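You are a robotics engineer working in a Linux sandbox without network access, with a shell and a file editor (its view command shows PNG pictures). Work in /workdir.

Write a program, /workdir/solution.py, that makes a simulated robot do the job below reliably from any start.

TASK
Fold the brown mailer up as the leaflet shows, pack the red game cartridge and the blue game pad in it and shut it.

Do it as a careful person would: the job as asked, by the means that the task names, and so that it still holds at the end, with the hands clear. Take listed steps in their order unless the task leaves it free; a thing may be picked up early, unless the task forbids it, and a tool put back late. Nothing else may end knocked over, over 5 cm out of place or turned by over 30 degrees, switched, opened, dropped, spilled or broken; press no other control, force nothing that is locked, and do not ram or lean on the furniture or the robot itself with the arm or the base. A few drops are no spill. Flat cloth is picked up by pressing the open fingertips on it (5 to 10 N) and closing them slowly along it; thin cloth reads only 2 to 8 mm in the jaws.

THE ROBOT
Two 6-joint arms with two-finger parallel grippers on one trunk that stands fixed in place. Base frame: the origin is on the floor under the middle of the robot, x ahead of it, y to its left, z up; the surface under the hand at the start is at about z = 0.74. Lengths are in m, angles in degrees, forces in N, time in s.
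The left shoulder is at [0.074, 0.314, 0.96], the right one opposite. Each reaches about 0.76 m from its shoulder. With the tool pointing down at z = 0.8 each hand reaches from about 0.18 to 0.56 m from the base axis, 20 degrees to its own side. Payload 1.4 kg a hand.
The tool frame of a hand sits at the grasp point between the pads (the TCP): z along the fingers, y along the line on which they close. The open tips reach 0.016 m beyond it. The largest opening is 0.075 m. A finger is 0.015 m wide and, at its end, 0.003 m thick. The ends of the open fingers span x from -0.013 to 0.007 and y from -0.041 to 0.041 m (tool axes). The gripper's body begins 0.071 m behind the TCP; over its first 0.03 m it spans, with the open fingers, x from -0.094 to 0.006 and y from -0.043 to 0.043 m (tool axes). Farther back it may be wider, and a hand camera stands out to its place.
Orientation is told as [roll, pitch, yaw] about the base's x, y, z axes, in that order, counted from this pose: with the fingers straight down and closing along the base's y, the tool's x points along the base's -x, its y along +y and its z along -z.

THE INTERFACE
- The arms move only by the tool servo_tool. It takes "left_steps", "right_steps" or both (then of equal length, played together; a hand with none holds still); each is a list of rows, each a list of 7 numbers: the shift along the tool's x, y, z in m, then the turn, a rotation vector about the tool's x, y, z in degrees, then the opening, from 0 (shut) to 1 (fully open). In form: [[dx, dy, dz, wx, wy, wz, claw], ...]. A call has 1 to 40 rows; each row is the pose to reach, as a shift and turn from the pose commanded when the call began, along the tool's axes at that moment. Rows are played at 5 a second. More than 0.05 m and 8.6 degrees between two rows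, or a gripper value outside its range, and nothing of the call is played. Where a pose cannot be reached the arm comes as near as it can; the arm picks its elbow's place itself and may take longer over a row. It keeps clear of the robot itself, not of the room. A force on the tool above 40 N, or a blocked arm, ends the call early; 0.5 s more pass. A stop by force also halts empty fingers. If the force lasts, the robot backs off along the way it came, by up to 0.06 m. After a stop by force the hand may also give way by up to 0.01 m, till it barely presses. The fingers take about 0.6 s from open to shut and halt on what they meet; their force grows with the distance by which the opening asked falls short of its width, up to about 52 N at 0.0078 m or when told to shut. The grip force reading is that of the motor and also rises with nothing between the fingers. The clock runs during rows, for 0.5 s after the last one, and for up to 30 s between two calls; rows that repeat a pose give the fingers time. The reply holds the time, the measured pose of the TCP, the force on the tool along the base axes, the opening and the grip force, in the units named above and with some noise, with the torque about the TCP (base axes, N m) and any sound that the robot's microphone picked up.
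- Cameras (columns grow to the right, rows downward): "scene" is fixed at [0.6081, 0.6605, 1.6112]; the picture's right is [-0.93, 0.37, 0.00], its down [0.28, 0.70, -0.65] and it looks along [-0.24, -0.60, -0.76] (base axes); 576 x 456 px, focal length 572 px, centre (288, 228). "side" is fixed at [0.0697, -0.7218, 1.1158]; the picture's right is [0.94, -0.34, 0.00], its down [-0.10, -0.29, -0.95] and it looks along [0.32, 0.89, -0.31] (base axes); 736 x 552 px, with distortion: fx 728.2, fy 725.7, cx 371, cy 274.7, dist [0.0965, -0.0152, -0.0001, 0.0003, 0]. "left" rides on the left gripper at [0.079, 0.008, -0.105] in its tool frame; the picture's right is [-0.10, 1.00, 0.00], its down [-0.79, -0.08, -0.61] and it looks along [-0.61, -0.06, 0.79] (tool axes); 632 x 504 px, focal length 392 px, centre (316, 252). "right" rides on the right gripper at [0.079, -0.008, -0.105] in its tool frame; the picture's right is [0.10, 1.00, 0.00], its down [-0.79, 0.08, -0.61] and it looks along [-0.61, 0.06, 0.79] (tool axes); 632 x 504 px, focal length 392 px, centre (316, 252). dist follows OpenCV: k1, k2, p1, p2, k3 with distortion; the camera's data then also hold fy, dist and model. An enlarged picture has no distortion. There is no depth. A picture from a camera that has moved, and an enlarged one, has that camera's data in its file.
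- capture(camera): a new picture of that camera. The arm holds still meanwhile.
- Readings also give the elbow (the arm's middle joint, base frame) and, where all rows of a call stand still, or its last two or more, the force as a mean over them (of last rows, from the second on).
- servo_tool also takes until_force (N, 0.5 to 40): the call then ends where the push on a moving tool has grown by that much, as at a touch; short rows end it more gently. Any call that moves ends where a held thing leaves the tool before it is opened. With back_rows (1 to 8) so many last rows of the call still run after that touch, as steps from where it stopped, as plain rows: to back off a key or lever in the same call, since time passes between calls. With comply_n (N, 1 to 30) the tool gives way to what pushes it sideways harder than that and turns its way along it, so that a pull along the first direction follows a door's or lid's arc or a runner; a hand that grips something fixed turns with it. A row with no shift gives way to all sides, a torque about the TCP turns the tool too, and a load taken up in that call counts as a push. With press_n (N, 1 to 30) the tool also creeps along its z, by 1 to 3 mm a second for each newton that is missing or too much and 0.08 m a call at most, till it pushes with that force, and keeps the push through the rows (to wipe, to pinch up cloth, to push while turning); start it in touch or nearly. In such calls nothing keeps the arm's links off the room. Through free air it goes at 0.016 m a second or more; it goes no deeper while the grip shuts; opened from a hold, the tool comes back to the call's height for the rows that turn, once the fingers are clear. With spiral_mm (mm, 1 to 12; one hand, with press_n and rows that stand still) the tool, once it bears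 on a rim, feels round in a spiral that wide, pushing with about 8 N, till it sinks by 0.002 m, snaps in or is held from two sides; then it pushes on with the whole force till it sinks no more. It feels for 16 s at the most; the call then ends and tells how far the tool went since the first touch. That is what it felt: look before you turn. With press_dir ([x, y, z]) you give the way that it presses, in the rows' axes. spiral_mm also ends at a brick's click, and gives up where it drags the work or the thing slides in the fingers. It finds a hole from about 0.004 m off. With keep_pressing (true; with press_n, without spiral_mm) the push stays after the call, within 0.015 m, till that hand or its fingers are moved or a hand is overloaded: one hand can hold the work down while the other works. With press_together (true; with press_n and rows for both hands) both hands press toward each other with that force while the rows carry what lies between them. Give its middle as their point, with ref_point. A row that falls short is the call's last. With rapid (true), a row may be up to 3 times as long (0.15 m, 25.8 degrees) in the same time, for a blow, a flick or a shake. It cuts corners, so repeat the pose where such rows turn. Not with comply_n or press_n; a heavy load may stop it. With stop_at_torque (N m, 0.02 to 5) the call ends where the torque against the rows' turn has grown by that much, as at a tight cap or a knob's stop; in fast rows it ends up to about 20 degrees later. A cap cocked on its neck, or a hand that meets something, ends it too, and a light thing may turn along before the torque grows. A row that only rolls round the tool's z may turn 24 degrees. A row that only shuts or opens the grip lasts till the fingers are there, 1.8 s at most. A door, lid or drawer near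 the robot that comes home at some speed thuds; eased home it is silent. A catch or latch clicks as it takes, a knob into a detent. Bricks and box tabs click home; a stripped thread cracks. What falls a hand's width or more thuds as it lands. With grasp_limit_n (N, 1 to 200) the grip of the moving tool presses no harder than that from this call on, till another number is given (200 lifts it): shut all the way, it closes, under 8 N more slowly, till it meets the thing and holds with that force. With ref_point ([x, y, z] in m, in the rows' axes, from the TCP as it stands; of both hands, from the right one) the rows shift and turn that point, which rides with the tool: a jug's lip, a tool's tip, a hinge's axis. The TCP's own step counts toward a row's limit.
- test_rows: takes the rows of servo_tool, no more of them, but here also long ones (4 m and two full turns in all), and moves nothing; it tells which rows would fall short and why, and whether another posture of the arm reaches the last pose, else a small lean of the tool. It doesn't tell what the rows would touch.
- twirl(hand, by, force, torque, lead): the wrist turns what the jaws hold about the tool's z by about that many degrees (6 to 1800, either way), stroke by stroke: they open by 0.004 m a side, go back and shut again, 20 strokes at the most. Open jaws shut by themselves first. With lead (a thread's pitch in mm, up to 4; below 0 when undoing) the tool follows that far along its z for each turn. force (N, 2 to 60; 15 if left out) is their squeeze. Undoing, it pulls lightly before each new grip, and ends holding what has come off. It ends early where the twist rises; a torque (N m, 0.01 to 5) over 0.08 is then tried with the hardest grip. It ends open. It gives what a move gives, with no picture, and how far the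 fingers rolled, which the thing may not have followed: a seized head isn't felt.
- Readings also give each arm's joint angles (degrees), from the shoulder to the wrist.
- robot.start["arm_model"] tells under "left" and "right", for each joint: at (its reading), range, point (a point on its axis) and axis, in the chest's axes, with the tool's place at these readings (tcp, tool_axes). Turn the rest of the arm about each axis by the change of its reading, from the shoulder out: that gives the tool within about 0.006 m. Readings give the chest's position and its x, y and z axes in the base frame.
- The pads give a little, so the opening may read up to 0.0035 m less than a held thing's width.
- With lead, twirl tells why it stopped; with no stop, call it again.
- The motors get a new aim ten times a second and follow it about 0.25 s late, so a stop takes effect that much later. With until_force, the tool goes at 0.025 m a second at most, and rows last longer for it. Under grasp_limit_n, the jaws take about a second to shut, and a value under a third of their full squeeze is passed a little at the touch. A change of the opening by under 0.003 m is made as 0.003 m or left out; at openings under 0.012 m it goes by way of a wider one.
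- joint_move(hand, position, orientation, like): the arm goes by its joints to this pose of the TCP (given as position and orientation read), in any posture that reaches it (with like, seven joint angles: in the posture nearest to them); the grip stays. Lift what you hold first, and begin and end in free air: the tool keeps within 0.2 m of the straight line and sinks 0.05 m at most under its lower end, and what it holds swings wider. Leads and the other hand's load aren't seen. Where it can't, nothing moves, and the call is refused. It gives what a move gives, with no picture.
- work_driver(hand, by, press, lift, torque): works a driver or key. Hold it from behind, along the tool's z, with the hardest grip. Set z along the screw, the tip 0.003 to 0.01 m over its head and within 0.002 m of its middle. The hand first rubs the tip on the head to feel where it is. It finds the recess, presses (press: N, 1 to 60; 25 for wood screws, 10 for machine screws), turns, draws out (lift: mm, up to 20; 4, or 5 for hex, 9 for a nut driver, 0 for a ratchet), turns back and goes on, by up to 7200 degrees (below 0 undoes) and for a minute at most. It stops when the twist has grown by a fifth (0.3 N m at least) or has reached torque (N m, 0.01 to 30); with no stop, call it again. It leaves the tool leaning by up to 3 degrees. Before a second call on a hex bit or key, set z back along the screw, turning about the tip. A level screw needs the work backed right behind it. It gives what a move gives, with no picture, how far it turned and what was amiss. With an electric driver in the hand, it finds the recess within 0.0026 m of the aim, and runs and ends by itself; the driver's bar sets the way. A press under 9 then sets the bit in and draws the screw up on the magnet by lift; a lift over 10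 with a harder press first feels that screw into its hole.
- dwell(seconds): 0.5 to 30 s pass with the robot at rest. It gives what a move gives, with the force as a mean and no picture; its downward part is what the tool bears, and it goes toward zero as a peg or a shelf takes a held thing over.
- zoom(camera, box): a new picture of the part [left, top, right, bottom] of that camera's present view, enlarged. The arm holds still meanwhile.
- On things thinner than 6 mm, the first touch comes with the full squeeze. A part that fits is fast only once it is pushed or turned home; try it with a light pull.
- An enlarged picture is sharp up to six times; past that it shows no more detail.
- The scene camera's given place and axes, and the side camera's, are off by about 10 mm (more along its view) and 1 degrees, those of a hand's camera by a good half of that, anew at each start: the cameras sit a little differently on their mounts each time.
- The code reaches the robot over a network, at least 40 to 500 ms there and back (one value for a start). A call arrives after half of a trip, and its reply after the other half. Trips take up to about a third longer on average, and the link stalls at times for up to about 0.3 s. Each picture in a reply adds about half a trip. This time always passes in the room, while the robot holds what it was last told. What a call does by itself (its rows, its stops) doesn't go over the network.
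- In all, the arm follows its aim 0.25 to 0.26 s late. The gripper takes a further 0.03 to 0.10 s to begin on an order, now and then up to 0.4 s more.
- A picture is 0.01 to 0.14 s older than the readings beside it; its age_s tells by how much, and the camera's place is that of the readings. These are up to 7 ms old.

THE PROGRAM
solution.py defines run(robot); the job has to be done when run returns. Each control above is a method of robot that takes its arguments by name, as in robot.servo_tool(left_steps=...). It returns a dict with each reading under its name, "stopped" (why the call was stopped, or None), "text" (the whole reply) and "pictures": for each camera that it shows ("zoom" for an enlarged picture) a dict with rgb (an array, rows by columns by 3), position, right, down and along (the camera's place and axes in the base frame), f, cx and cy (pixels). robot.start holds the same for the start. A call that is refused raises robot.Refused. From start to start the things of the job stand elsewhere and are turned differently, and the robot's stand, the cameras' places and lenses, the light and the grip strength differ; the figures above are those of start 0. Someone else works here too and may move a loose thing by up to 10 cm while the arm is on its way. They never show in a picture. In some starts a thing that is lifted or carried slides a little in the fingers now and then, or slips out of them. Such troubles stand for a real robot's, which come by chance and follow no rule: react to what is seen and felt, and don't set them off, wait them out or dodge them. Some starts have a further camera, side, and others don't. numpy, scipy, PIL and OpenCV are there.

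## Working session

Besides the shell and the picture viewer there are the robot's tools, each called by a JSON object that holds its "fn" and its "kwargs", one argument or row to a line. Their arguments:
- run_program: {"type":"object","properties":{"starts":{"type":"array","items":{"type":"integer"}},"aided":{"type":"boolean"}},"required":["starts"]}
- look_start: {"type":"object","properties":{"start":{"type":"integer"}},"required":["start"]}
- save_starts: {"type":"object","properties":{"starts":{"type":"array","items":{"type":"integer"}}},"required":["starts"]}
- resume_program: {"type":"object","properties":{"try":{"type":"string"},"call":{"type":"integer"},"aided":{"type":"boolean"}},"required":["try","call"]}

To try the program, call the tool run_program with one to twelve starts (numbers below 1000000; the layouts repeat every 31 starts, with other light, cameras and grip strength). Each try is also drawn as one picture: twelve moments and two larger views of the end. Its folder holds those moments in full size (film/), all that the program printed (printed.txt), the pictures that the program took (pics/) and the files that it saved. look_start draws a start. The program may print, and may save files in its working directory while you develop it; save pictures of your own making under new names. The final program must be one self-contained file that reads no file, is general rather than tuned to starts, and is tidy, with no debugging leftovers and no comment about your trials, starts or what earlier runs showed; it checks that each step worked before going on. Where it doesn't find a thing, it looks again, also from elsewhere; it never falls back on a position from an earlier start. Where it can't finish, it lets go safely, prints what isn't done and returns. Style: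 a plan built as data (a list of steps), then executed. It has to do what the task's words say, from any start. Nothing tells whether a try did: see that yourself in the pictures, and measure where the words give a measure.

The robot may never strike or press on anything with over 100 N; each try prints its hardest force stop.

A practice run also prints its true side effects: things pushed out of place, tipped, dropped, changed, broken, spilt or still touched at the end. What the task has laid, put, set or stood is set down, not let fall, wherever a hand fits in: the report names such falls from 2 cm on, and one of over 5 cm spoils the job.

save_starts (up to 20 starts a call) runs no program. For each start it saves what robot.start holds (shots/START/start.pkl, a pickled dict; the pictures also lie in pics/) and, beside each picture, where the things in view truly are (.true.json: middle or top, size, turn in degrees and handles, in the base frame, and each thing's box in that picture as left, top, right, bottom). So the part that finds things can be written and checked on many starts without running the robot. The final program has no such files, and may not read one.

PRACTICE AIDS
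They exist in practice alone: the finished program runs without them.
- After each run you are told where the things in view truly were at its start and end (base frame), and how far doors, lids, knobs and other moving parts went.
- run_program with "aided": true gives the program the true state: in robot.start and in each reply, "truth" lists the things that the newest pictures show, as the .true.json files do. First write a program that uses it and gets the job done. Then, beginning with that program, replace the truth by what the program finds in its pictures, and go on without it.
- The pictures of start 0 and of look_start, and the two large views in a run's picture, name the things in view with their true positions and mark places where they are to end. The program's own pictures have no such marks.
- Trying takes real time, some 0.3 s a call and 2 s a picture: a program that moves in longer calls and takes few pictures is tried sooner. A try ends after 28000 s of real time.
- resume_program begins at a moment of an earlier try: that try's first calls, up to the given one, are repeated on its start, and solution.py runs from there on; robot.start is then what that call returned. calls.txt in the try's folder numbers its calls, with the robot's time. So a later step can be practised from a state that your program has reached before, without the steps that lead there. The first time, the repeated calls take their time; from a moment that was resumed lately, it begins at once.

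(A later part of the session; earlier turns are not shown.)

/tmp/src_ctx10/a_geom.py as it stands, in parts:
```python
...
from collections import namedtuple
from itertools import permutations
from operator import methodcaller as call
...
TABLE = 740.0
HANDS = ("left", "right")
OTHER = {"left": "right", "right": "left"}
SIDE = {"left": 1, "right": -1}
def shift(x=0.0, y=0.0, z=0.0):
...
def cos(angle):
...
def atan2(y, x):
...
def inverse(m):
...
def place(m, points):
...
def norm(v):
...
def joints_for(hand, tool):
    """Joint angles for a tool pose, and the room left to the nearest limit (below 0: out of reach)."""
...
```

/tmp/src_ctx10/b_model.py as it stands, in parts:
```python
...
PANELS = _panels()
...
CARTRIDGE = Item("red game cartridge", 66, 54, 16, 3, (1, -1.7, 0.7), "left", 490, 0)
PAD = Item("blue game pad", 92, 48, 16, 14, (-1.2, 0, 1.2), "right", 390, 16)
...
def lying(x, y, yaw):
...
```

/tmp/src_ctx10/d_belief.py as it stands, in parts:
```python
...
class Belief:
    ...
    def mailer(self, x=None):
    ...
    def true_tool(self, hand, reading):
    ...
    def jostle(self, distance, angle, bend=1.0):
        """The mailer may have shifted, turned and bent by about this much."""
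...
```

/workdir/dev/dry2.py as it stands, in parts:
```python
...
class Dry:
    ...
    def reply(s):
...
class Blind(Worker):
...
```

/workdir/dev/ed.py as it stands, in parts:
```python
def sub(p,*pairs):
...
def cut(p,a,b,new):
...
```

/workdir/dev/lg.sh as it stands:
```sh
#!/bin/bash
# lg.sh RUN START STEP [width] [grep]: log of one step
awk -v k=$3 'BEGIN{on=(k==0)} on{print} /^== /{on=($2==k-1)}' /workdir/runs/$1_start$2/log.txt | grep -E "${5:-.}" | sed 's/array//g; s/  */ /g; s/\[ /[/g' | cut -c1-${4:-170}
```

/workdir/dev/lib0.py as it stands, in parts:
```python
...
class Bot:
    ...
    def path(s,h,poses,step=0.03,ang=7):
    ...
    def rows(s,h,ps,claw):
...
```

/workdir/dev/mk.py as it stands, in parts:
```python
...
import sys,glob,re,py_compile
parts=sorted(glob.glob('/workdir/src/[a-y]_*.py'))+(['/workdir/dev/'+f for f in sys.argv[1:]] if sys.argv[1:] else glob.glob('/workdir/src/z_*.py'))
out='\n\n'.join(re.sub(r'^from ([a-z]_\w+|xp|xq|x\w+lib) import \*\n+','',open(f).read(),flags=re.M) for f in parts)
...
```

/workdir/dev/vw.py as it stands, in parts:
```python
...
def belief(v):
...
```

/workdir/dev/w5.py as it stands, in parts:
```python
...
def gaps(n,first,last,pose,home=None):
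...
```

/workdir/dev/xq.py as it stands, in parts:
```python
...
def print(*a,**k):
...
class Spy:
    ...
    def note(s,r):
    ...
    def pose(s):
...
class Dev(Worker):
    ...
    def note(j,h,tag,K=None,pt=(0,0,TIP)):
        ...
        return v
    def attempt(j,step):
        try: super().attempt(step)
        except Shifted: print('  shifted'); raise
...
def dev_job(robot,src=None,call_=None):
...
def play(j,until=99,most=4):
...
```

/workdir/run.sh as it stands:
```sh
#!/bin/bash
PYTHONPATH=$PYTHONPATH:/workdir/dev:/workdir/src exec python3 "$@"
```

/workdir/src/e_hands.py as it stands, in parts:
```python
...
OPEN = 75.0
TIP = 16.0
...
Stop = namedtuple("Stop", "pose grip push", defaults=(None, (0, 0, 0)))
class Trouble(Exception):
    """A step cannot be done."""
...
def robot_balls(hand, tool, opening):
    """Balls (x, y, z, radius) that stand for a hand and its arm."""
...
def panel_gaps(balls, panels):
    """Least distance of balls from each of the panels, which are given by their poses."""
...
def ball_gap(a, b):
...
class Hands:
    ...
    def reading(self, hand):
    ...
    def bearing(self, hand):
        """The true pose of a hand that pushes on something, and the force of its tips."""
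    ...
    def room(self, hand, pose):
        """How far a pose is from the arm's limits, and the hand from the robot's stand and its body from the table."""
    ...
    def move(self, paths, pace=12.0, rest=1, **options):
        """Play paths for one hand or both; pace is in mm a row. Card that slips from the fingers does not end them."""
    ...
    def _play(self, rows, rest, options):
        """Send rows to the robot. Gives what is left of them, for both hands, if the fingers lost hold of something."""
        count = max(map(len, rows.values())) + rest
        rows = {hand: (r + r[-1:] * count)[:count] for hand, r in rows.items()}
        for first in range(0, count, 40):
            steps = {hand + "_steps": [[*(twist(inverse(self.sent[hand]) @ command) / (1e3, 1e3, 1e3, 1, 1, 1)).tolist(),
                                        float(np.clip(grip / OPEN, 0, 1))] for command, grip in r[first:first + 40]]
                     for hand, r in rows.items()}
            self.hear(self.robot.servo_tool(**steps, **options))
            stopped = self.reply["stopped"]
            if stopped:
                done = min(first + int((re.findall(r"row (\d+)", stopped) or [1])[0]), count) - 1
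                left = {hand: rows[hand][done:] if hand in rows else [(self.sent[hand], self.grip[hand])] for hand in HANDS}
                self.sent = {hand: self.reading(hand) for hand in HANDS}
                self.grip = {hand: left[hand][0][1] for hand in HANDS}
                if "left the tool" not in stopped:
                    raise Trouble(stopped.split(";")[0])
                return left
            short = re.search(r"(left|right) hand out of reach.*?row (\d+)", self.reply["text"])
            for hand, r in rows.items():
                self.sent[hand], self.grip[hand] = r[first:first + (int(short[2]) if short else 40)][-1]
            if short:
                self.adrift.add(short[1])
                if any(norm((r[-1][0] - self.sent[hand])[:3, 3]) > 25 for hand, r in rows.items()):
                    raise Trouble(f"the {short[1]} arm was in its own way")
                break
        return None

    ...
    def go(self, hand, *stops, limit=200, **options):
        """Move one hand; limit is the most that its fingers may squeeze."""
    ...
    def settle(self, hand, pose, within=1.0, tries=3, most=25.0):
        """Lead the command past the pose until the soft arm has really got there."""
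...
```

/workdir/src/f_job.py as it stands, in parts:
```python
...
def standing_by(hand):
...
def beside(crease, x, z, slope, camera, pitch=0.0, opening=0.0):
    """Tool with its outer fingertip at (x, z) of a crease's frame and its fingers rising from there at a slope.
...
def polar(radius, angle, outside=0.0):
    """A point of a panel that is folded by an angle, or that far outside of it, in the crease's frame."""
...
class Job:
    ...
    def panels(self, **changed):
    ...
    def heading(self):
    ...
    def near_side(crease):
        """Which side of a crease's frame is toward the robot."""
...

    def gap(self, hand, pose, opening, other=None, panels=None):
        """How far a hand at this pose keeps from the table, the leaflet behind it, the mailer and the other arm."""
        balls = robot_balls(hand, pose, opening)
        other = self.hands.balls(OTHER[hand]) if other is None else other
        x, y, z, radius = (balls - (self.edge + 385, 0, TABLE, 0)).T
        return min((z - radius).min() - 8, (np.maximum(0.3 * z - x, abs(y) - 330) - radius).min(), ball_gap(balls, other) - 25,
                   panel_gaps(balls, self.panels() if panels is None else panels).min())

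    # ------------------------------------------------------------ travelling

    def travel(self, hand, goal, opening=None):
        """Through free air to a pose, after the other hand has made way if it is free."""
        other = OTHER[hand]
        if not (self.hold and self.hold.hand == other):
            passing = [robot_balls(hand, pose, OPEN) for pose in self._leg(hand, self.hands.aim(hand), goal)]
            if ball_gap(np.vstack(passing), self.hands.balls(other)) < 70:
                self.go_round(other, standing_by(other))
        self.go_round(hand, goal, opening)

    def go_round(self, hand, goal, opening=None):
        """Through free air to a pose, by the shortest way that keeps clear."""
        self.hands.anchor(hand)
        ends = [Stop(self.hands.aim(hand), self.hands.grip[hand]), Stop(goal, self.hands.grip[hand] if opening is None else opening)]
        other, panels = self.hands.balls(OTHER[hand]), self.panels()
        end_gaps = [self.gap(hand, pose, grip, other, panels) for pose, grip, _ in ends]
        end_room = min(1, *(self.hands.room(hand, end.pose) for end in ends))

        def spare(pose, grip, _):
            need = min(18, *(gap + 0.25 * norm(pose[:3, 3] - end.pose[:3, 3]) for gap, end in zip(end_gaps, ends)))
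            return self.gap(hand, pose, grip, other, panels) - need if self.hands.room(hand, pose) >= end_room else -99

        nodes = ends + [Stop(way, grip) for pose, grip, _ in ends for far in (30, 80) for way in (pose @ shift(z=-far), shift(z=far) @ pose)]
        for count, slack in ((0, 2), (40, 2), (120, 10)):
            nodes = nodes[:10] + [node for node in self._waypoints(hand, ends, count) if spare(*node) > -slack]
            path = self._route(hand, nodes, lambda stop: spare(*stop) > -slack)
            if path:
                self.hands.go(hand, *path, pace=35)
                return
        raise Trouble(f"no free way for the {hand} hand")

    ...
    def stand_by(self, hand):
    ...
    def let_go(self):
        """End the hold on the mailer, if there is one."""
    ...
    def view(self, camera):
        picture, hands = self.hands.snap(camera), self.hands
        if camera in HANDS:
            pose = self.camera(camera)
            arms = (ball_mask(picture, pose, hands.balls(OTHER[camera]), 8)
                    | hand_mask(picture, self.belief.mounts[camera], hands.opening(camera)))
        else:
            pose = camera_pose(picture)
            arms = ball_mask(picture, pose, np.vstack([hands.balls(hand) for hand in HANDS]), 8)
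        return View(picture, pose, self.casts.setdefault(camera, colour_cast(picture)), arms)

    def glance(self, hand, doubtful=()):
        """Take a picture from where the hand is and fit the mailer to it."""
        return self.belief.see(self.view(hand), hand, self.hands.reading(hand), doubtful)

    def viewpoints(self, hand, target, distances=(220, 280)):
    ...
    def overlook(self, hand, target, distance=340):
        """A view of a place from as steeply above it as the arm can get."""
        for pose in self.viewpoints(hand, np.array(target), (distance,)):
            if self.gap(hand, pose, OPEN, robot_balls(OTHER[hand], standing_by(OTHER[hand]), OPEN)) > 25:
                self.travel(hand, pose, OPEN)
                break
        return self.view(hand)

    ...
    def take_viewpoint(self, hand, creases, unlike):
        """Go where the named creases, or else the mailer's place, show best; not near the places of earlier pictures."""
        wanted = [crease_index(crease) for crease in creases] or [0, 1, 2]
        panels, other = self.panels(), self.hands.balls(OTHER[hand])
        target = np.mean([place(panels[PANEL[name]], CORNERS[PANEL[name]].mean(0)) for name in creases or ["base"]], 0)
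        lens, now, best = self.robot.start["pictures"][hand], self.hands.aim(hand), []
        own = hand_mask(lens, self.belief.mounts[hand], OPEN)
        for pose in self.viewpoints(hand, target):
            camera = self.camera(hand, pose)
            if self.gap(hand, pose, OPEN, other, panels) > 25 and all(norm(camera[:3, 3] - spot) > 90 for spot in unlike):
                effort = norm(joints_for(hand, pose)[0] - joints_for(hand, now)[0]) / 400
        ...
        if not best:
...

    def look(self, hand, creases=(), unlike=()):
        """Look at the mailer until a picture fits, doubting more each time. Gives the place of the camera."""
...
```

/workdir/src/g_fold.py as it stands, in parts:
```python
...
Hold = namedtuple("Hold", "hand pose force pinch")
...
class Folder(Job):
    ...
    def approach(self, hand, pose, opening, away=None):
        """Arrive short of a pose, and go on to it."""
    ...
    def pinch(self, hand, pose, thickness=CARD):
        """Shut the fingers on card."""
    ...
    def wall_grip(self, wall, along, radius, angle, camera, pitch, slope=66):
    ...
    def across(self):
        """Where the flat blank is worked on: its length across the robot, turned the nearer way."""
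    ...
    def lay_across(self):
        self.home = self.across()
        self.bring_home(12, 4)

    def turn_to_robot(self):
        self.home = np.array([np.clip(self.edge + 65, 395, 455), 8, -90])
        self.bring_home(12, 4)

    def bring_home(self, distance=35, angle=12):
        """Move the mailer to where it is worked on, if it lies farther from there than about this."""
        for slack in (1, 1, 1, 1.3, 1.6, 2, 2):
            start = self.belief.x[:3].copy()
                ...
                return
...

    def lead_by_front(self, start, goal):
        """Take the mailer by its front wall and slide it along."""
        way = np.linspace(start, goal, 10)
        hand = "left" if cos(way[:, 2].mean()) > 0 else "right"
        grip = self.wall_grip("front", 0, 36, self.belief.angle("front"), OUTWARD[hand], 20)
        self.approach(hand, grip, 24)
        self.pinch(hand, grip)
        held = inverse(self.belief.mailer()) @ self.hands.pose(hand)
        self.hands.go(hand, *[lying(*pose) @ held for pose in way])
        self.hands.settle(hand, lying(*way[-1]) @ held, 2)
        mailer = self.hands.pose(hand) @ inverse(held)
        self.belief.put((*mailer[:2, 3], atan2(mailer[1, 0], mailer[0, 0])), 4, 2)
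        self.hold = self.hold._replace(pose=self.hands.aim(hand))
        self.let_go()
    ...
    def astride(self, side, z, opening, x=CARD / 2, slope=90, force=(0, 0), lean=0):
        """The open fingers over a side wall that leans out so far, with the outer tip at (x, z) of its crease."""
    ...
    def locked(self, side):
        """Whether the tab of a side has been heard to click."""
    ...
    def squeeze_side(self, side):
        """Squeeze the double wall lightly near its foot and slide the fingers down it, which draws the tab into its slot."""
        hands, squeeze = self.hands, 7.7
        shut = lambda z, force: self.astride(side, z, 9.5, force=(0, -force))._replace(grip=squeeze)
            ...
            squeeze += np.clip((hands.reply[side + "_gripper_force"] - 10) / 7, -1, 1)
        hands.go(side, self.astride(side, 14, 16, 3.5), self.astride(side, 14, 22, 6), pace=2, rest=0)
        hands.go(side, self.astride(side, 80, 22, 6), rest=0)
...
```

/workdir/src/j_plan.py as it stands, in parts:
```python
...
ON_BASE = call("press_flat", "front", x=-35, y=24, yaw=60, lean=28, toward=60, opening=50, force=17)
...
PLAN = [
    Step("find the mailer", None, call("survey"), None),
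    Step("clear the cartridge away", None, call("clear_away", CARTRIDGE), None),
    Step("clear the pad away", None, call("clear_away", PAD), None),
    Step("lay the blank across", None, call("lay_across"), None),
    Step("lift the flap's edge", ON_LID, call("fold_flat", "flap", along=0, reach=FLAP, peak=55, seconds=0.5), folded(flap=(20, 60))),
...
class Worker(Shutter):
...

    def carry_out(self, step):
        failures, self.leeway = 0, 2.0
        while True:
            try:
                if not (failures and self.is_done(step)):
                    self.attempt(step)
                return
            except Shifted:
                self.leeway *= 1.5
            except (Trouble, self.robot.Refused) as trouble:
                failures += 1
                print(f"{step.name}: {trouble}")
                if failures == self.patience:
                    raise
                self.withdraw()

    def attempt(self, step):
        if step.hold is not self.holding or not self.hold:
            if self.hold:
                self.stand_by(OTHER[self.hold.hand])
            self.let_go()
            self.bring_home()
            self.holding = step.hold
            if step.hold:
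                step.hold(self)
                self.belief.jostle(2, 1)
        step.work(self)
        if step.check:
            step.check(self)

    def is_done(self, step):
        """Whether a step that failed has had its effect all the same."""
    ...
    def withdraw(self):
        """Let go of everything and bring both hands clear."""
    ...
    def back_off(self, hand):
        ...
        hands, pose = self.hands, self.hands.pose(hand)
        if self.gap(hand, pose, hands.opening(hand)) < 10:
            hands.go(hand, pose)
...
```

```bash
cd /workdir; echo "--- 81"; grep "^== 1[5-9]\|^== 20" runs/057_start81/log.txt | cut -c1-75;  dev/lg.sh 057 81 20 170 | head -12;  dev/lg.sh 057 81 21 170 | head -14; echo "--- 67";  grep "^== 1[5-9]\|^== 20" runs/057_start67/log.txt | cut -c1-75; dev/lg.sh 057 67 17 150 | head -30
```

```text
--- 81
== 15 fold the left side ck340 t=764 cpu=54 [389.  -7. -86.] Lbacear 89? fl
== 16 pack the cartridge ck367 t=814 cpu=55 [387.  -7. -86.] Lbacear 89? fl
== 17 pack the pad ck392 t=864 cpu=57 [387.  -7. -86.] Lbacear 89? fla 29 b
== 18 fold the right wing in ck415 t=914 cpu=60 [387.  -7. -86.] Lbacear 89
== 19 fold the left wing in ck448 t=978 cpu=63 [385.  -6. -86.] Lwin 98 Lba
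== 20 bend the flap in ck462 t=1012 cpu=66 [389.  -7. -87.] Lwin 98 Lbacear
 see#456 l q1.0 d[-0.4 -0.2 -0.2] e[16.3 2.2 1.1] Lwaltop 89>89~2.5(81.0)! Linnwal 89>90~2.7(98.2)!
 #459 cage r75 b177 y-41 Fr6.7 Ft2.3 op75.0 | lid 1.2 fla 112.7 y -7 til 4
 #460 flap op75.0 | fla 60.4 x 389 yaw -87 til 0
 see#462 l q0.9 d[1.3 0.3 -0.2] e[13.6 3.5 1.9] lid -2>-1~0.9(0.3) fla 56>60~0.9(60.4) Lwaltop 89>89~2.5(81.0)! Linnwal 90>89~2.7(98.2)!
== 20 bend the flap in ck462 t=1012 cpu=66 [389. -7. -87.] Lwin 98 Lbacear 89 fla 60 bac 89 Loutwal 90 Lwaltop 81 Linnwal 98 Rwin 99 Rbacear 89? Lfroear 89 fro 90 Rfroear
 see#468 r q0.29 d[0. 0. 0.] e[3.6 -37.5 -16.1] Linnwal 89>89~2.7(98.2)!
 see#470 r q0.0 d[0. 0. 0.] e[87.6 64.5 -131.1] lid -1>-1~1.0(-13.1)! Rwaltop 89>89~2.2(94.4)! Rwin 99>99~1.0(166.1)! Lwaltop 89>89~2.5(81.2)! Linnwal 89>89~2.7(98.0)!
 see#472 r q0.06 d[0. 0. 0.] e[69.6 167.5 -147.1] lid -1>-1~4.1(-6.8)! Rwaltop 89>89~4.6(94.1)! Rwin 99>99~4.1(160.8)! Lwaltop 89>89~4.7(81.2)! Linnwal 89>89~4.8(98.0)!
 see#478 r q0.63 d[0. 0. 0.] e[28.2 14.9 173.6] Lwaltop 89>89~4.7(81.2)! Linnwal 89>89~4.8(98.0)!
 see#482 r q0.99 d[-1.3 7. 2.7] e[20.7 1.5 -0.1] Rwaltop 89>89~3.6(93.9)! Lwaltop 89>87~4.5(81.2)! Linnwal 89>90~4.8(98.0)! POSE!
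 see#484 r q1.0 d[-0.4 0.4 0.1] e[20.3 1.9 0. ] Rwaltop 89>88~3.3(93.9)! Lwaltop 87>86~4.2(81.2)! Linnwal 90>90~4.8(98.0)!
 shifted
shut the lid: the left hand cannot reach [363. -131. 859.]
 see#488 l q1.0 d[-1.8 0.4 0.2] e[18.4 2.2 0.2] lid 0>-0~1.2(0.6) Rwaltop 88>88~4.4(93.9)! Lwaltop 86>86~5.2(81.2)! Linnwal 90>90~5.7(98.0)!
 see#490 l q0.99 d[1. 0.1 0.1] e[19.4 2.4 0.3] lid -0>-0~1.0(0.6) Rwaltop 88>88~4.1(93.9)! Lwaltop 86>86~5.2(81.2)! Linnwal 90>90~5.7(98.0)!
shut the lid: the left hand cannot reach [351. -198. 852.]
 see#494 l q1.0 d[0.9 1.4 0.1] e[20.3 3.8 0.4] lid -0>-0~1.1(0.6) Rwaltop 88>89~5.0(93.9)! Lwaltop 86>86~6.0(81.2)! Linnwal 90>90~6.4(98.0)!
 see#496 l q0.99 d[0.4 -0.9 0. ] e[20.8 2.9 0.4] lid -0>0~0.9(0.6) Rwaltop 89>89~4.9(93.9)! Lwaltop 86>86~5.9(81.2)!
shut the lid: the left hand cannot reach [367. -222. 871.]
--- 67
== 15 fold the left side ck441 t=883 cpu=63 [411.   9. -80.] Rinnwal 88 Lin
== 16 pack the cartridge ck464 t=925 cpu=64 [407.   9. -79.] Rinnwal 88 Lin
== 17 pack the pad ck513 t=1017 cpu=69 [406.   8. -80.] Rinnwal 88 Linnwal 
== 18 fold the right wing in ck543 t=1072 cpu=72 [406.   9. -79.] Rinnwal 8
== 19 fold the left wing in ck574 t=1130 cpu=75 [402.   8. -79.] Rinnwal 89
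== 20 bend the flap in ck588 t=1163 cpu=78 [404.   7. -79.] Rinnwal 89? Lin
 item#467 right blu [0.7 -0.4] [452.7 -359.9] err [-28.3 -26.9 -3.4]
 item#469 right blu [0.8 -0.3] [452.9 -359.9] err [-28.1 -26.9 -3.2]
 #476 picked [0.6 -0.8 1.4 0.2 0.3 0.3] op0.0 | 
pack the pad: the blue game pad is not in the fingers
 see#482 r q1.0 d[-0.6 -1.3 0.1] e[-7.1 -21.4 -3.5]
 #482 packed 3834 of 3834 area 1457.8850739219768 op75.0 | 
 see#485 l q1.0 d[0.9 0.2 -0. ] e[-6.2 -21.2 -3.5]
 #485 packed 3837 of 3837 area 1496.7215402065658 op73.9 | 
 item#488 right blu [34.3 -2. ] None 
 item#489 scene blu [1. -0.4] [415.4 -392.7] err [-6.6 -20.7 -2.2]
 item#491 right blu [0.8 -0. ] [392.7 -395.6] err [-29.3 -23.6 -3.6]
 item#493 right blu [0.7 -0.2] [392.1 -393.5] err [-29.9 -21.5 -2.8]
 item#495 right blu [0.7 -0.3] [391.7 -395.5] err [-30.3 -23.5 -4. ]
 #501 picked [1.3 0.7 0.7 0.1 0. -0. ] op47.0 | 
 #509 put [1.6 3.4 -0.2 -0.9 0.3 0. ] op47.0 | 
 see#513 r q1.0 d[-1. -0.5 -0.2] e[-6.3 -20.7 -2.7]
 #513 packed 16035 of 16035 area 4694.465382400173 op73.0 | x 406 y 8 yaw -80
== 17 pack the pad ck513 t=1017 cpu=69 [406. 8. -80.] Rinnwal 88 Linnwal 91 Rwaltop 91 Lwaltop 88 Rbacear 89? Routwal 90 Lfroear 89 Loutwal 90 Lbacear
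```

```bash
cd /workdir; awk '$1>=462 && $1<=472' runs/057_start81/calls.txt | tr '\n' ';'; ls runs/057_start81/film runs/057_start81/pics | tail -32 | tr '\n' ' '; cat dev/mont.py; echo "--- 67"; dev/lg.sh 057 67 21 150 | sed 's/ [LR][a-z]* [-0-9]*>[^ ]*!//g' | head -40
```

```text
462 1012.2 s capture;463 1017.4 s servo_tool;464 1021.6 s servo_tool;465 1022.8 s servo_tool;466 1024.1 s servo_tool;467 1025.2 s servo_tool;468 1025.4 s capture;469 1031.7 s servo_tool;470 1031.9 s capture;471 1035.0 s servo_tool;472 1035.2 s capture;500_left.json 500_left.png 508_left.json 508_left.png 515_left.json 515_left.png 521_right.json 521_right.png 523_right.json 523_right.png 525_right.json 525_right.png 527_scene.json 527_scene.png 529_right.json 529_right.png 531_right.json 531_right.png 533_right.json 533_right.png 535_right.json 535_right.png 537_right.json 537_right.png 541_left.json 541_left.png 543_left.json 543_left.png 548_left.json 548_left.png 550_left.json 550_left.png import sys,glob
from PIL import Image, ImageDraw
def mont(files,out,cols=3,W=480,crop=None):
    ims=[Image.open(f).convert('RGB') for f in files]
    if crop: ims=[im.crop(crop) for im in ims]
    H=max(int(W*im.height/im.width) for im in ims)
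    M=Image.new('RGB',(W*cols,H*((len(ims)+cols-1)//cols)))
    for i,(im,f) in enumerate(zip(ims,files)):
        t=im.resize((W,int(W*im.height/im.width)),Image.LANCZOS); ImageDraw.Draw(t).text((3,3),f.split('/')[-1][:-4],fill=(255,255,0))
        M.paste(t,((i%cols)*W,(i//cols)*H))
    M.save(out)
if __name__=='__main__':
    mont(sys.argv[3:],'/workdir/pics/m.png',int(sys.argv[1]),int(sys.argv[2]))
--- 67
 see#594 r q0.38 d[0. 0. 0.] e[-15.5 -69. -11.5]
 see#596 r q0.01 d[0. 0. 0.] e[94.5 -45. -84.5] fla 59>59~0.9(51.1)!
 see#598 r q0.05 d[0. 0. 0.] e[94.5 -45. -84.5]
 see#614 r q0.99 d[0.9 2.8 0.4] e[-5.5 -13.6 -3.4] POSE!
 see#616 r q0.96 d[-0.4 -0.9 -0.1] e[-5.9 -14.4 -3.6] POSE!
 shifted
 see#620 l q1.0 d[-0. -0.1 0.2] e[-5.9 -14.5 -3.3] POSE!
 see#629 l q0.95 d[-1.6 -2.4 -0.2] e[-4. -20.3 -3.2]
 see#635 r q0.17 d[0. 0. 0.] e[-4. -56.3 -14.2]
 see#637 r q0.03 d[0. 0. 0.] e[-4. -56.3 -14.2]
 see#639 r q0.93 d[1. 34.5 11.4] e[-3.1 -21.7 -2.8]
 shifted
shut the lid: the right hand cannot reach [479. 23. 792.]
 see#642 r q0.65 d[-0.4 1.5 -0.6] e[-3.5 -20.2 -3.4] lid -2>-2~1.3(-1.7)
 see#644 r q0.9 d[1.1 0.2 0.3] e[-2.3 -20. -3.1] lid -2>-2~1.1(-1.7)
shut the lid: the right hand cannot reach [480. 24. 792.]
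 see#647 r q0.71 d[-0.6 -0.2 -0.3] e[-2.9 -20.2 -3.4] lid -2>-2~1.2(-1.7)
 see#649 r q0.95 d[1.3 0.5 0.3] e[-1.7 -19.7 -3.2] lid -2>-3~1.0(-1.7)
 see#653 l q1.0 d[-0.7 -0.4 0.4] e[-2.3 -20.1 -2.8]
 see#662 l q0.95 d[-0.5 -0.2 -0.2] e[-4.6 -19.4 -3.3]
 see#667 r q0.0 d[0. 0. 0.] e[-2.6 -65.4 -20.3]
 see#669 r q0.02 d[0. 0. 0.] e[-2.6 -67.4 -21.3]
 see#671 r q0.14 d[0. 0. 0.] e[-2.6 -67.4 -21.3]
 see#675 r q0.99 d[8.4 9.7 -0.1] e[-2.2 -20.8 -3.1]
 see#677 r q1.0 d[0.2 -0.8 0.1] e[-2. -21.6 -3. ]
 shifted
 see#679 r q0.8 d[0. -0.1 -0.1] e[-2. -21.7 -3.1] lid -4>-4~0.9(-2.1)
 see#681 r q1.0 d[0.2 0.3 -0. ] e[-1.8 -21.5 -3.1] lid -4>-3~0.8(-2.1)
 see#685 l q1.0 d[-0.9 1. 0.2] e[-2.6 -20.4 -2.9]
 see#694 l q0.95 d[0.4 0.2 -0.2] e[-4.1 -20.3 -3.4]
 see#698 r q0.1 d[0. 0. 0.] e[-2.1 -64.3 -22.4]
 see#700 r q0.02 d[0. 0. 0.] e[-1.1 -66.3 -22.4]
 see#702 r q0.88 d[-2.2 44.1 19.6] e[-3.3 -22.2 -2.8]
 shifted
 see#704 r q0.78 d[-0.1 0.9 0.1] e[-3.4 -21.3 -2.7] lid -3>-3~1.1(-2.2)
 see#706 r q1.0 d[0.8 0.4 -0.1] e[-2.6 -20.9 -2.8] lid -3>-3~0.9(-2.2)
 see#710 l q1.0 d[-0.2 1.1 0.3] e[-2.8 -19.8 -2.5]
 see#719 l q0.94 d[-0.2 -0.1 -0.1] e[-4.7 -20.2 -3. ]
 see#725 r q0.05 d[0. 0. 0.] e[-2.7 -60.2 -16. ]
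 see#727 r q0.0 d[0. 0. 0.] e[42.3 -44.2 12. ]
```

```bash
cd /workdir; cat > dev/w10.py <<'EOF'
"""w10.py RUN CK [steps]: dry replay from a checkpoint; prints travels"""
from dry2 import *
def load(run,n):
    ck=pickle.load(open(f'/workdir/runs/{run}/ck{n}.pkl','rb'))
    j=Blind(Dry(2)); j.pics=0; j.log=[]; j.moved={}; j.__dict__.update({k:v for k,v in ck['job'].items()}); j.leeway=99
    j.hold=ck['hold'] and Hold(*ck['hold']); j.holding=PLAN[ck['holding']].hold
    j.belief.x,j.belief.cov,j.belief.mounts=ck['x'],ck['cov'],ck['mounts']; R=j.hands.robot; R.cmd=dict(ck['sent']); R.op=dict(ck['grip']); j.hands.reply=R.reply(); j.hands.sent=dict(R.cmd); j.hands.grip=dict(ck['grip'])
    j.I={i:lying(420,350*SIDE[i.hand],0) for i in (CARTRIDGE,PAD)}
    return j
if __name__=='__main__':
    j=load(sys.argv[1],int(sys.argv[2])); play_=j.hands._play; print(j.belief.x[:3],j.home)
    def spy(rows,rest,o):
        fn=[f.name for f in traceback.extract_stack() if 'src' in f.filename and 'e_hands' not in f.filename][-3:]
        for h,r in rows.items():
            if 'go_round' in fn and h==sys.argv[3]:
                print(fn,h,len(r))
                for c,g in r[-14:]:
                    P=j.belief.true_tool(h,c); b=robot_balls(h,P,g); pg=panel_gaps(b,j.panels())
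                    print('  ',place(inverse(j.belief.mailer())@P,(0,0,TIP)).round(),joints_for(h,c)[0].round(),round(g),list(PANELS)[pg.argmin()],round(pg.min()))
        return play_(rows,rest,o)
    j.hands._play=spy
    try: j.attempt(PLAN[j.step])
    except Trouble as e: print(e)
EOF
./run.sh dev/w10.py 057_start67 588 right; ./run.sh dev/w10.py 057_start81 462 right;  awk '$1>=588 && $1<=594' runs/057_start67/calls.txt | tr '\n' ';'
```

```text
[397.5 -13.  -82.5] [395.   8. -90.]
['arrive', 'travel', 'go_round'] right 15
   [ 263. -109.  152.] [-0. 10. 20. 55. 11. -3.] 26 front 163
   [244. -95. 144.] [ 1. 13. 18. 54. 15. -3.] 24 front 149
   [225. -80. 135.] [ 2. 17. 17. 52. 20. -3.] 22 front 134
   [206. -65. 126.] [ 4. 21. 15. 50. 25. -2.] 20 front 114
   [187. -51. 118.] [ 5. 25. 12. 48. 29. -2.] 18 front 96
   [169. -37. 110.] [ 6. 29.  9. 47. 34. -2.] 16 front 79
   [150. -22. 101.] [ 8. 34.  6. 46. 39. -1.] 14 front 65
   [131.  -8.  93.] [ 9. 39.  2. 45. 43. -1.] 12 right outer wall 55
   [112.   7.  85.] [10. 45. -3. 45. 48. -1.] 10 right outer wall 37
   [94. 21. 77.] [11. 50. -9. 45. 53. -0.] 8 right outer wall 17
   [75. 35. 69.] [ 13.  56. -16.  46.  57.  -0.] 6 right wing 0
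   [57. 49. 62.] [ 14.  63. -24.  48.  62.   0.] 4 right wing -3
   [38. 64. 54.] [ 15.  71. -35.  51.  67.   1.] 2 back 7
   [20. 78. 46.] [ 17.  81. -51.  57.  71.   1.] 0 back 22
[402.6  -3.5 -85.1] [395.   8. -90.]
['arrive', 'travel', 'go_round'] right 16
   [260. -90. 145.] [-3. 13. 20. 62. 14. -0.] 24 front 162
   [242. -76. 137.] [-2. 16. 19. 60. 18.  1.] 22 front 149
   [223. -63. 129.] [-0. 19. 18. 57. 22.  2.] 21 front 130
   [204. -50. 121.] [ 1. 23. 16. 55. 27.  2.] 19 front 112
   [185. -37. 113.] [ 2. 26. 14. 53. 31.  3.] 17 front 95
   [167. -24. 106.] [ 3. 31. 11. 51. 36.  4.] 15 front 80
   [148. -11.  98.] [ 4. 35.  8. 50. 40.  5.] 13 front 69
   [130.   2.  90.] [ 6. 40.  4. 49. 44.  5.] 11 right outer wall 53
   [111.  15.  83.] [ 7. 45. -0. 48. 49.  6.] 9 right outer wall 35
   [93. 27. 75.] [ 8. 50. -5. 47. 53.  7.] 8 right outer wall 15
   [74. 40. 68.] [  9.  56. -12.  48.  57.   8.] 6 right wing -1
   [56. 53. 61.] [ 11.  62. -19.  49.  62.   9.] 4 lid -3
   [38. 65. 53.] [ 12.  69. -29.  51.  66.   9.] 2 back 9
   [20. 78. 46.] [ 13.  78. -42.  55.  70.  10.] 0 back 22
588 1163.0 s capture;589 1167.9 s servo_tool;590 1171.8 s servo_tool;591 1173.4 s servo_tool;592 1174.3 s servo_tool;593 1175.3 s servo_tool;594 1175.4 s capture;
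```

```bash
cd /workdir; grep -E "^==|q0\.[0-6]|shifted" runs/057_start65/log.txt | sed 's/ [LR]*[a-z]* [-0-9]*>[^ ]*[^!]$//; s/array//g; s/  */ /g' | cut -c1-150 | awk '/^==/{print substr($0,1,62); next}{print}' | sed -n '4,70p'; grep -h "slide [12] .* 0 z" runs/057_start*/log.txt | awk '{printf "%s:%s:%s ",$3,$4,$7}'
```

```text
== 3 lay the blank across ck68 t=145 cpu=15 [363. -4. -2.] 
 shifted
 shifted
== 4 lift the flap's edge ck98 t=199 cpu=18 [360. -5. -3.] fla
 shifted
== 5 raise the front wall ck126 t=253 cpu=21 [360. -5. -3.] fr
== 6 bend the front wall upright ck141 t=296 cpu=23 [363. -4. 
== 7 raise the back wall ck161 t=350 cpu=26 [363. -4. -3.] Lfr
== 8 turn the mailer to the robot ck173 t=374 cpu=27 [394. 1. 
== 9 bend the back wall upright ck187 t=410 cpu=30 [401. -6. -
 shifted
== 10 fold the right front ear in ck210 t=451 cpu=32 [401. -5.
== 11 fold the right back ear in ck233 t=504 cpu=40 [399. -3. 
 shifted
== 12 fold the right side ck266 t=577 cpu=43 [394. -3. -89.] L
== 13 fold the left front ear in ck291 t=631 cpu=50 [397. -3. 
== 14 fold the left back ear in ck308 t=663 cpu=52 [397. -3. -
== 15 fold the left side ck335 t=725 cpu=55 [398. -4. -90.] Lf
== 16 pack the cartridge ck361 t=774 cpu=56 [395. -5. -89.] Lf
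== 17 pack the pad ck382 t=815 cpu=58 [393. -6. -90.] Lfroear 
== 18 fold the right wing in ck403 t=862 cpu=61 [393. -6. -90.
 shifted
== 19 fold the left wing in ck436 t=922 cpu=64 [390. -6. -90.]
== 20 bend the flap in ck451 t=957 cpu=67 [391. -6. -90.] Lfro
 see#467 l q0.04 d[0. 0. 0.] e[ -3.8 -53.2 -14.5]
 see#469 l q0.01 d[0. 0. 0.] e[ -2.8 -53.2 -14.5]
 see#471 l q0.29 d[0. 0. 0.] e[ -2.8 -53.2 -14.5]
 shifted
 see#497 l q0.0 d[0. 0. 0.] e[ -2.7 -56. -12.6]
 see#499 l q0.02 d[0. 0. 0.] e[ -2.7 -56. -12.6]
 see#501 l q0.27 d[0. 0. 0.] e[ -2.7 -56. -12.6]
 shifted
 see#527 l q0.07 d[0. 0. 0.] e[ -1.8 -50.6 -15.2] Rwaltop 90>90~3.7(94.7)!
 see#529 l q0.01 d[0. 0. 0.] e[ -1.8 -50.6 -15.2] Rwaltop 90>90~3.7(94.7)!
 see#531 l q0.4 d[0. 0. 0.] e[ -0.8 -50.6 -15.2] Rwaltop 90>90~5.4(94.7)!
 shifted
 see#557 l q0.05 d[0. 0. 0.] e[ -4.3 -52.6 -13.8]
 see#559 l q0.01 d[0. 0. 0.] e[ -4.3 -53.6 -13.8]
 see#561 l q0.3 d[0. 0. 0.] e[-11.3 -59.6 -7.8]
 shifted
 see#600 l q0.0 d[0. 0. 0.] e[-35.5 -40.3 -24.9]
 see#602 l q0.0 d[0. 0. 0.] e[-35.5 -40.3 -24.9] Rwaltop 89>89~3.6(94.2)!
 see#604 l q0.07 d[0. 0. 0.] e[-35.5 -40.3 -24.9] Rwaltop 89>89~5.4(94.2)!
 shifted
 see#641 l q0.02 d[0. 0. 0.] e[ -4.3 -57.1 -13.2] Rwaltop 87>87~3.4(94.9)! Rinnwal 90>90~3.5(84.7)!
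 see#643 l q0.02 d[0. 0. 0.] e[ -4.3 -57.1 -13.2] Rwaltop 87>87~3.4(94.9)! Rinnwal 90>90~3.5(84.7)!
 see#645 l q0.52 d[0. 0. 0.] e[ -6.3 -59.1 -11.2] Rwaltop 87>87~5.3(94.9)! Rinnwal 90>90~5.3(84.7)!
 shifted
== 21 shut the lid ck682 t=1443 cpu=125 [ 404. -1. -100.] Lfro
1:8.7:g18.0 2:9.7:g10.6 1:8.7:g54.0 1:8.7:g54.0 2:9.7:g20.9 1:8.7:g54.3 2:9.7:g31.7 1:8.7:g53.2 2:9.7:g8.3 1:8.7:g8.2 1:8.7:g8.6 1:8.7:g7.6 1:8.7:g7.3 1:8.7:g0.0 1:8.7:g8.1 
```

```bash
cd /workdir; grep "^== 4" runs/057_start72/log.txt | cut -c1-80; dev/lg.sh 057 67 5 130 | head -20; grep -h -A1 "seat r" runs/05[57]_start*/log.txt | grep -E "lift|TEXT" | awk '{print $2,$3,$4,$6,$7,$10,$11}' | grep -v "fla" | tr '\n' ';' | cut -c1-1800; cat dev/y3.py | head -20
```

```text
== 4 lift the flap's edge ck99 t=198 cpu=16 [ 364.    7. -175.] fla 29 
 see#113 r q0.93 d[-2.9 0.7 0.3] e[-6.6 -18.6 -3.1]
 shifted
 see#116 r q0.93 d[-0.9 0.1 0.1] e[-7.5 -18.5 -3. ]
 see#121 l q1.0 d[1.8 0. -0.2] e[-5.7 -18.5 -3.2]
 #123 seat r59 b-2 y1 Fr-10.2 Ft-5.0 op29.8 | fla 29.3 y 17
 TEXT 124 ['stopped in row 8 (right hand): the force on the tool passed its limit at 40 N (the readings are from after the stop); 
raise the front wall: stopped in row 8 (right hand): the force on the tool passed its limit at 40 N (the readings are from after t
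 see#132 l q0.97 d[1.5 -3.1 3.4] e[-5.1 -18.6 -2.7] fro -0>0~0.6(0.0)
 see#134 l q1.0 d[-0.5 -0.3 0. ] e[-5.6 -18.8 -2.7] fro 0>0~0.5(0.0)
 see#140 r q0.94 d[-0.9 -0.4 -0.3] e[-6.5 -19.3 -3. ]
 see#146 l q1.0 d[1. 1. 0.1] e[-5.5 -18.3 -2.9]
 #148 seat r58 b-2 y3 Fr-9.8 Ft-4.9 op30.6 | x 368 y 14 yaw -174
 TEXT 149 ['stopped in row 8 (right hand): the force on the tool passed its limit at 40 N (the readings are from after the stop); 
raise the front wall: stopped in row 8 (right hand): the force on the tool passed its limit at 40 N (the readings are from after t
 see#157 l q0.97 d[1.4 -6.6 2.6] e[-7.1 -18.8 -3.3] fro 0>0~0.6(0.0)
 see#159 l q1.0 d[0.1 -0.4 0.1] e[-7. -19.2 -3.3] fro 0>0~0.5(0.0)
 see#163 r q0.98 d[0.1 -0.7 -0.1] e[-6.9 -19.9 -3.4]
 see#170 l q1.0 d[1. 1.2 -0. ] e[-5.9 -18.7 -3.4]
 #172 seat r59 b-2 y3 Fr-9.7 Ft-5.0 op30.6 | x 371 y 8 yaw -171
 #173 lift r56 b27 y5 Fr-12.2 Ft6.6 op31.0 | fro 29.1 y 5
lift r59 b27 Fr-13.6 Ft6.2 fro 30.3;lift r59 b27 Fr-13.8 Ft6.5 fro 28.3;lift r54 b33 Fr-12.8 Ft6.2 fro 32.3;lift r57 b30 Fr-13.4 Ft6.2 fro 31.6;lift r57 b29 Fr-13.5 Ft6.2 fro 30.3;lift r58 b27 Fr-13.3 Ft6.4 fro 28.8;lift r57 b30 Fr-13.3 Ft6.4 fro 29.2;lift r57 b29 Fr-13.2 Ft6.3 fro 31.3;lift r59 b25 Fr-13.1 Ft6.7 fro 26.1;lift r58 b23 Fr-13.0 Ft6.6 fro 25.5;lift r58 b28 Fr-13.5 Ft6.2 fro 30.9;lift r58 b27 Fr-13.3 Ft6.4 fro 29.2;lift r58 b27 Fr-13.4 Ft6.4 fro 29.2;124 ['stopped in 8 (right force on;149 ['stopped in 8 (right force on;lift r56 b27 Fr-12.2 Ft6.6 fro 29.1;lift r58 b28 Fr-13.3 Ft6.4 fro 30.7;lift r55 b29 Fr-12.5 Ft6.7 fro 29.6;110 ['stopped in 8 (right force on;133 ['stopped in 8 (right force on;lift r85 b129 Fr-1.5 Ft-1.9  ;lift r58 b28 Fr-13.8 Ft6.3 fro 31.5;lift r52 b32 Fr-11.7 Ft7.1 fro 29.5;lift r57 b29 Fr-13.1 Ft6.2 fro 31;lift r64 b123 Fr1.1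 Ft-0.1 y 7;lift r57 b26 Fr-13.1 Ft6.5 fro 27.9;lift r59 b28 Fr-14.0 Ft5.9 fro 30.8;122 ['stopped in 10 (left force on;lift r71 b127 Fr-1.3 Ft-1.2  ;lift r73 b127 Fr-1.5 Ft-0.8  ;
from xq import *
def run(robot):
    j=dev_job(robot,'049_start7',248); j.teach=True; side='right'; hands=j.hands
    j.raise_side(side); j.curl_side(side)
    z=20
    hands.go(side, j.astride(side, z, 27))
    hands.settle(side, j.astride(side, z, 27).pose, 1.5)
    K=j.crease('right outer wall',-14)
    def N(t): j.note(side,t+f' tips {place(inverse(K)@hands.bearing(side)[0],(0,0,TIP))} F {hands.bearing(side)[1]@K[:3,:3]} g {hands.reply["right_gripper_force"]} t {j.robot.t}')
    N('down')
    shut=lambda z,f=0: j.astride(side, z, 9.5, force=(0,-f))._replace(grip=0)
    hands.go(side, j.astride(side, z, 13), pace=3, rest=0); N('13')
    hands.go(side, shut(z), pace=10, rest=8, grasp_limit_n=5); N('5N')
    for f in (4,8,12,16):
        if hands.clicks: break
        hands.go(side, shut(z-4,f), pace=5, rest=2); N(f'push {f}')
    hands.go(side, j.astride(side, 14, 9.5)._replace(grip=0), pace=12); N('relax')
    hands.go(side, j.astride(side, 14, 16, 3.5), j.astride(side, 14, 22, 6), pace=2, rest=0, grasp_limit_n=200)
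    hands.go(side, j.astride(side, 80, 22, 6), rest=0); N('up')
    j.press_top(side)
```

```bash
cd /workdir; cat > /tmp/e2.py <<'EOF'
import sys; sys.path.insert(0,'/workdir/dev')
from ed import *
E='/workdir/src/e_hands.py'; F='/workdir/src/f_job.py'; G='/workdir/src/g_fold.py'; J='/workdir/src/j_plan.py'
sub(E,'''                self.sent = {hand: self.reading(hand) for hand in HANDS}
''','''                self.sent, self.adrift = {hand: self.reading(hand) for hand in HANDS}, set(HANDS)
''')
cut(F,'    def gap(','    # ------------------------------------------------------------ travelling','''    def gaps(self, hand, pose, opening, other=None, panels=None):
        """How far a hand at this pose keeps from the table, the leaflet behind it, the other arm and the mailer."""
        balls = robot_balls(hand, pose, opening)
        other = self.hands.balls(OTHER[hand]) if other is None else other
        x, y, z, radius = (balls - (self.edge + 385, 0, TABLE, 0)).T
        return np.array([(z - radius).min() - 8, (np.maximum(0.3 * z - x, abs(y) - 330) - radius).min(), ball_gap(balls, other) - 25,
                         panel_gaps(balls, self.panels() if panels is None else panels).min()])

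''')
sub(F,'end_gaps = [self.gap(hand,','end_gaps = [self.gaps(hand,',
'''            need = min(18, *(gap + 0.25 * norm(pose[:3, 3] - end.pose[:3, 3]) for gap, end in zip(end_gaps, ends)))
            return self.gap(hand, pose, grip, other, panels) - need if self.hands.room(hand, pose) >= end_room else -99
''','''            need = np.minimum(*(gaps + 0.25 * norm(pose[:3, 3] - end.pose[:3, 3]) for gaps, end in zip(end_gaps, ends))).clip(max=18)
            return (self.gaps(hand, pose, grip, other, panels) - need).min() if self.hands.room(hand, pose) >= end_room else -99
''',
'if self.gap(hand, pose, OPEN, robot_balls(OTHER[hand], standing_by(OTHER[hand]), OPEN)) > 25','if self.gaps(hand, pose, OPEN, robot_balls(OTHER[hand], standing_by(OTHER[hand]), OPEN)).min() > 25',
'if self.gap(hand, pose, OPEN, other, panels) > 25 and','if self.gaps(hand, pose, OPEN, other, panels).min() > 25 and')
sub(J,'if self.gap(hand, pose, hands.opening(hand)) < 10:','if self.gaps(hand, pose, hands.opening(hand)).min() < 10:')
cut(J,'    def carry_out(','        step.work(self)','''    def carry_out(self, step):
        failures, self.leeway = 0, 2.0
        while True:
            try:
                self.attempt(step, failures > 0)
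                return
            except Shifted:
                self.leeway *= 1.5
                if self.leeway > 60:
                    raise Trouble("the mailer does not stay in place")
            except (Trouble, self.robot.Refused) as trouble:
                failures, self.leeway = failures + 1, 2.0
                print(f"{step.name}: {trouble}")
                if failures == self.patience:
                    raise
                self.withdraw()
                if self.is_done(step):
                    return

    def attempt(self, step, carefully=False):
        if step.hold is not self.holding or not self.hold:
            if self.hold:
                self.stand_by(OTHER[self.hold.hand])
            self.let_go()
            self.bring_home(carefully)
            self.holding = step.hold
            if step.hold:
                step.hold(self)
                self.belief.jostle(2, 1)
''')
sub(G,'''        self.home = self.across()
        self.bring_home(12, 4)''','''        self.home = self.across()
        self.bring_home(True)''','''395, 455), 8, -90])
        self.bring_home(12, 4)''','''390, 455), 8, -90])
        self.bring_home(True)''',
'''    def bring_home(self, distance=35, angle=12):
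        """Move the mailer to where it is worked on, if it lies farther from there than about this."""
''','''    def bring_home(self, exactly):
        """Move the mailer to where it is worked on, unless it lies about there."""
        distance, angle = (12, 4) if exactly else (30, 10)
''')
cut(G,'    def lead_by_front(','        self.approach(hand, grip, 24)\n        self.pinch(hand, grip)\n        held','''    def lead_by_front(self, start, goal):
        """Take the mailer by its front wall and slide it toward a goal, as far as an arm reaches."""
        way, best = np.linspace(start, goal, 10), []
        for hand, camera, pitch in product(HANDS, (1, -1), (20, 35, 5)):
            grip = self.wall_grip("front", 0, 36, self.belief.angle("front"), camera, pitch)
            poses = [grip @ shift(z=-40)] + [lying(*pose) @ inverse(lying(*start)) @ grip for pose in way]
            rooms = np.minimum.accumulate([self.hands.room(hand, pose) for pose in poses])[1:]
            best.append(((rooms > 4).sum(), min(rooms[rooms > 4].min(initial=25), 25) - abs(pitch - 20), hand, grip))
        count, _, hand, grip = max(best, key=lambda choice: choice[:2])
        if count < 2:
            raise Trouble("the mailer is out of reach")
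        way = way[:count]
''')
sub('/workdir/src/a_geom.py','import permutations','import permutations, product')
cut(G,'        hands, squeeze = self.hands, 7.7','        hands.go(side, self.astride(side, 14, 16, 3.5)','''        hands = self.hands
        hands.go(side, self.astride(side, 20, 27))
        hands.settle(side, self.astride(side, 20, 27).pose, 1.5)
        for opening, limit in ((0, 7), (8.5, 200)) * 3:
            shut = lambda z, force: self.astride(side, z, 9.5, force=(0, -force))._replace(grip=opening)
            hands.go(side, self.astride(side, 20, 14), pace=3)
            for z, force in ((20, 0), (16, 11), (16, 18)):
                if not self.locked(side):
                    hands.go(side, shut(z, force), pace=5, rest=4, limit=limit)
                    self.note(side, f"slide {limit} {force} z{hands.bearing(side)[0][2, 3] - TABLE - TIP:.0f} g{hands.reply[side + '_gripper_force']}")  # dev
            hands.go(side, shut(14, 0), limit=limit)
            if self.locked(side):
                break
''')
sub('/workdir/dev/xq.py','''    def attempt(j,step):
        try: super().attempt(step)''','''    def attempt(j,step,c=False):
        try: super().attempt(step,c)''')
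EOF
python3 /tmp/e2.py; ./run.sh dev/w10.py 057_start67 588 right | tail -12; grep "^== 20" runs/057_start70/log.txt | cut -c1-70; dev/lg.sh 057 70 21 120 | head -8
cat > dev/y5.py <<'EOF'
from xq import *
def run(robot):
    j=dev_job(robot); j.teach=False; j.patience=3; play(j,4); hands=j.hands
    for slope,P,pitch,D in ((81,10,0,5),(89,10,0,5),(73,10,0,5),(65,10,0,5),(81,14,0,5),(96,10,0,5),(81,10,4,5),(81,10,-4,5),(81,10,0,5)):
        for _ in range(4):
            try:
                j.leeway=3
                if not j.hold: ON_BASE(j)
                hand,(holder,held,weight,_)=OTHER[j.hold.hand],j.hold
                crease,opening,edge=j.crease('front',-35*np.sign(cos(j.heading()))),30,57
                camera=j.near_side(crease); tip=(0,camera*opening/2,TIP)
                at=lambda x,z: beside(crease,x,z,slope,camera,pitch,opening)
                force=lambda x,z: crease[:3,:3]@(x,0,z)
                brace=lambda a:[Stop(held,None,force(a,-weight))]
                j.approach(hand,at(edge+13,10),opening,(0,0,6))
                print('VAR',slope,P,pitch)
                hands.move({hand:[at(edge+11,3),Stop(at(edge+5,-1),None,force(0,-2)),Stop(at(edge,-1),None,force(-2,-D)),Stop(at(edge,-1),None,force(-P,-D))],holder:brace(6)},pace=7,rest=0)
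                def N(t):
                    p,f=hands.bearing(hand); p=inverse(crease)@p
                    print(f'  {t} tip',place(p,tip),'slope %.0f pitch %.0f'%(atan2(-p[2,2],-p[0,2]),np.degrees(np.arcsin(p[1,2]))),'F',f@crease[:3,:3],'front',j.robot.ang.get('front'),'front' in j.robot.fresh)
                N('seat')
                for a,t in ((1,0.45),(5,2.2),(9,4),(12,5.2)):
                    hands.go(hand,Stop(at(*polar(edge,a,1)),None,force(*polar(-P-0.3*a,a,-t))),pace=9,rest=0); N(a)
                    if place(inverse(crease)@hands.bearing(hand)[0],tip)[0]<40: break
                hands.move({hand:[at(edge+3,8),at(edge+15,16)],holder:brace(0)},pace=14,rest=0)
                break
            except Shifted: pass
            except Trouble as e: print('TROUBLE',e); j.withdraw(); j.look(j.worker); break
    j.withdraw()
EOF
python3 dev/mk.py xq.py y5.py
```

```text
   [178. -12. 147.] [ 4. 17. 18. 34. 37. -5.] 11 front 95
   [160.   5. 144.] [ 5. 20. 16. 30. 42. -5.] 8 right wing 87
   [143.  23. 142.] [ 6. 24. 14. 26. 47. -6.] 5 right wing 68
   [125.  40. 139.] [ 7. 29. 11. 23. 52. -6.] 3 right wing 50
   [108.  57. 137.] [ 8. 33.  7. 19. 57. -6.] 0 lid 34
   [ 95.  60. 123.] [10. 39.  2. 23. 59. -5.] 0 lid 22
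   [ 83.  63. 110.] [11. 45. -4. 27. 61. -4.] 0 lid 11
   [70. 66. 97.] [ 12.  51. -10.  31.  63.  -3.] 0 lid 9
   [57. 69. 84.] [ 13.  57. -18.  36.  65.  -2.] 0 lid 11
   [45. 72. 72.] [ 14.  64. -26.  41.  67.  -1.] 0 lid 15
   [32. 75. 59.] [ 15.  72. -36.  48.  69.   0.] 0 lid 18
   [20. 78. 46.] [ 17.  81. -51.  57.  71.   1.] 0 back 22
== 20 bend the flap in ck490 t=1033 cpu=67 [403.  -5. -86.] Linnwal 87
 see#495 r q0.57 d[0. 0. 0.] e[-10.2 4.6 0.9]
 see#497 r q0.94 d[-0.2 0.5 -0.4] e[-10.4 5.2 0.5]
shut the lid: no free way for the right hand
 see#500 r q0.67 d[-0.9 -0.6 0.3] e[-11.4 4.5 0.8] lid -0>-1~1.2(0.1)
 see#502 r q0.96 d[0.5 -0.1 -0.1] e[-10.8 4.4 0.7] lid -1>-0~0.9(0.1)
 see#507 r q0.78 d[2.1 -0.2 0.3] e[-8.7 4.2 1.1]
 shifted
 see#509 r q0.7 d[-0.2 0.3 0. ] e[-8.9 4.4 1.1] lid -0>0~0.6(0.1)
2114 lines
```

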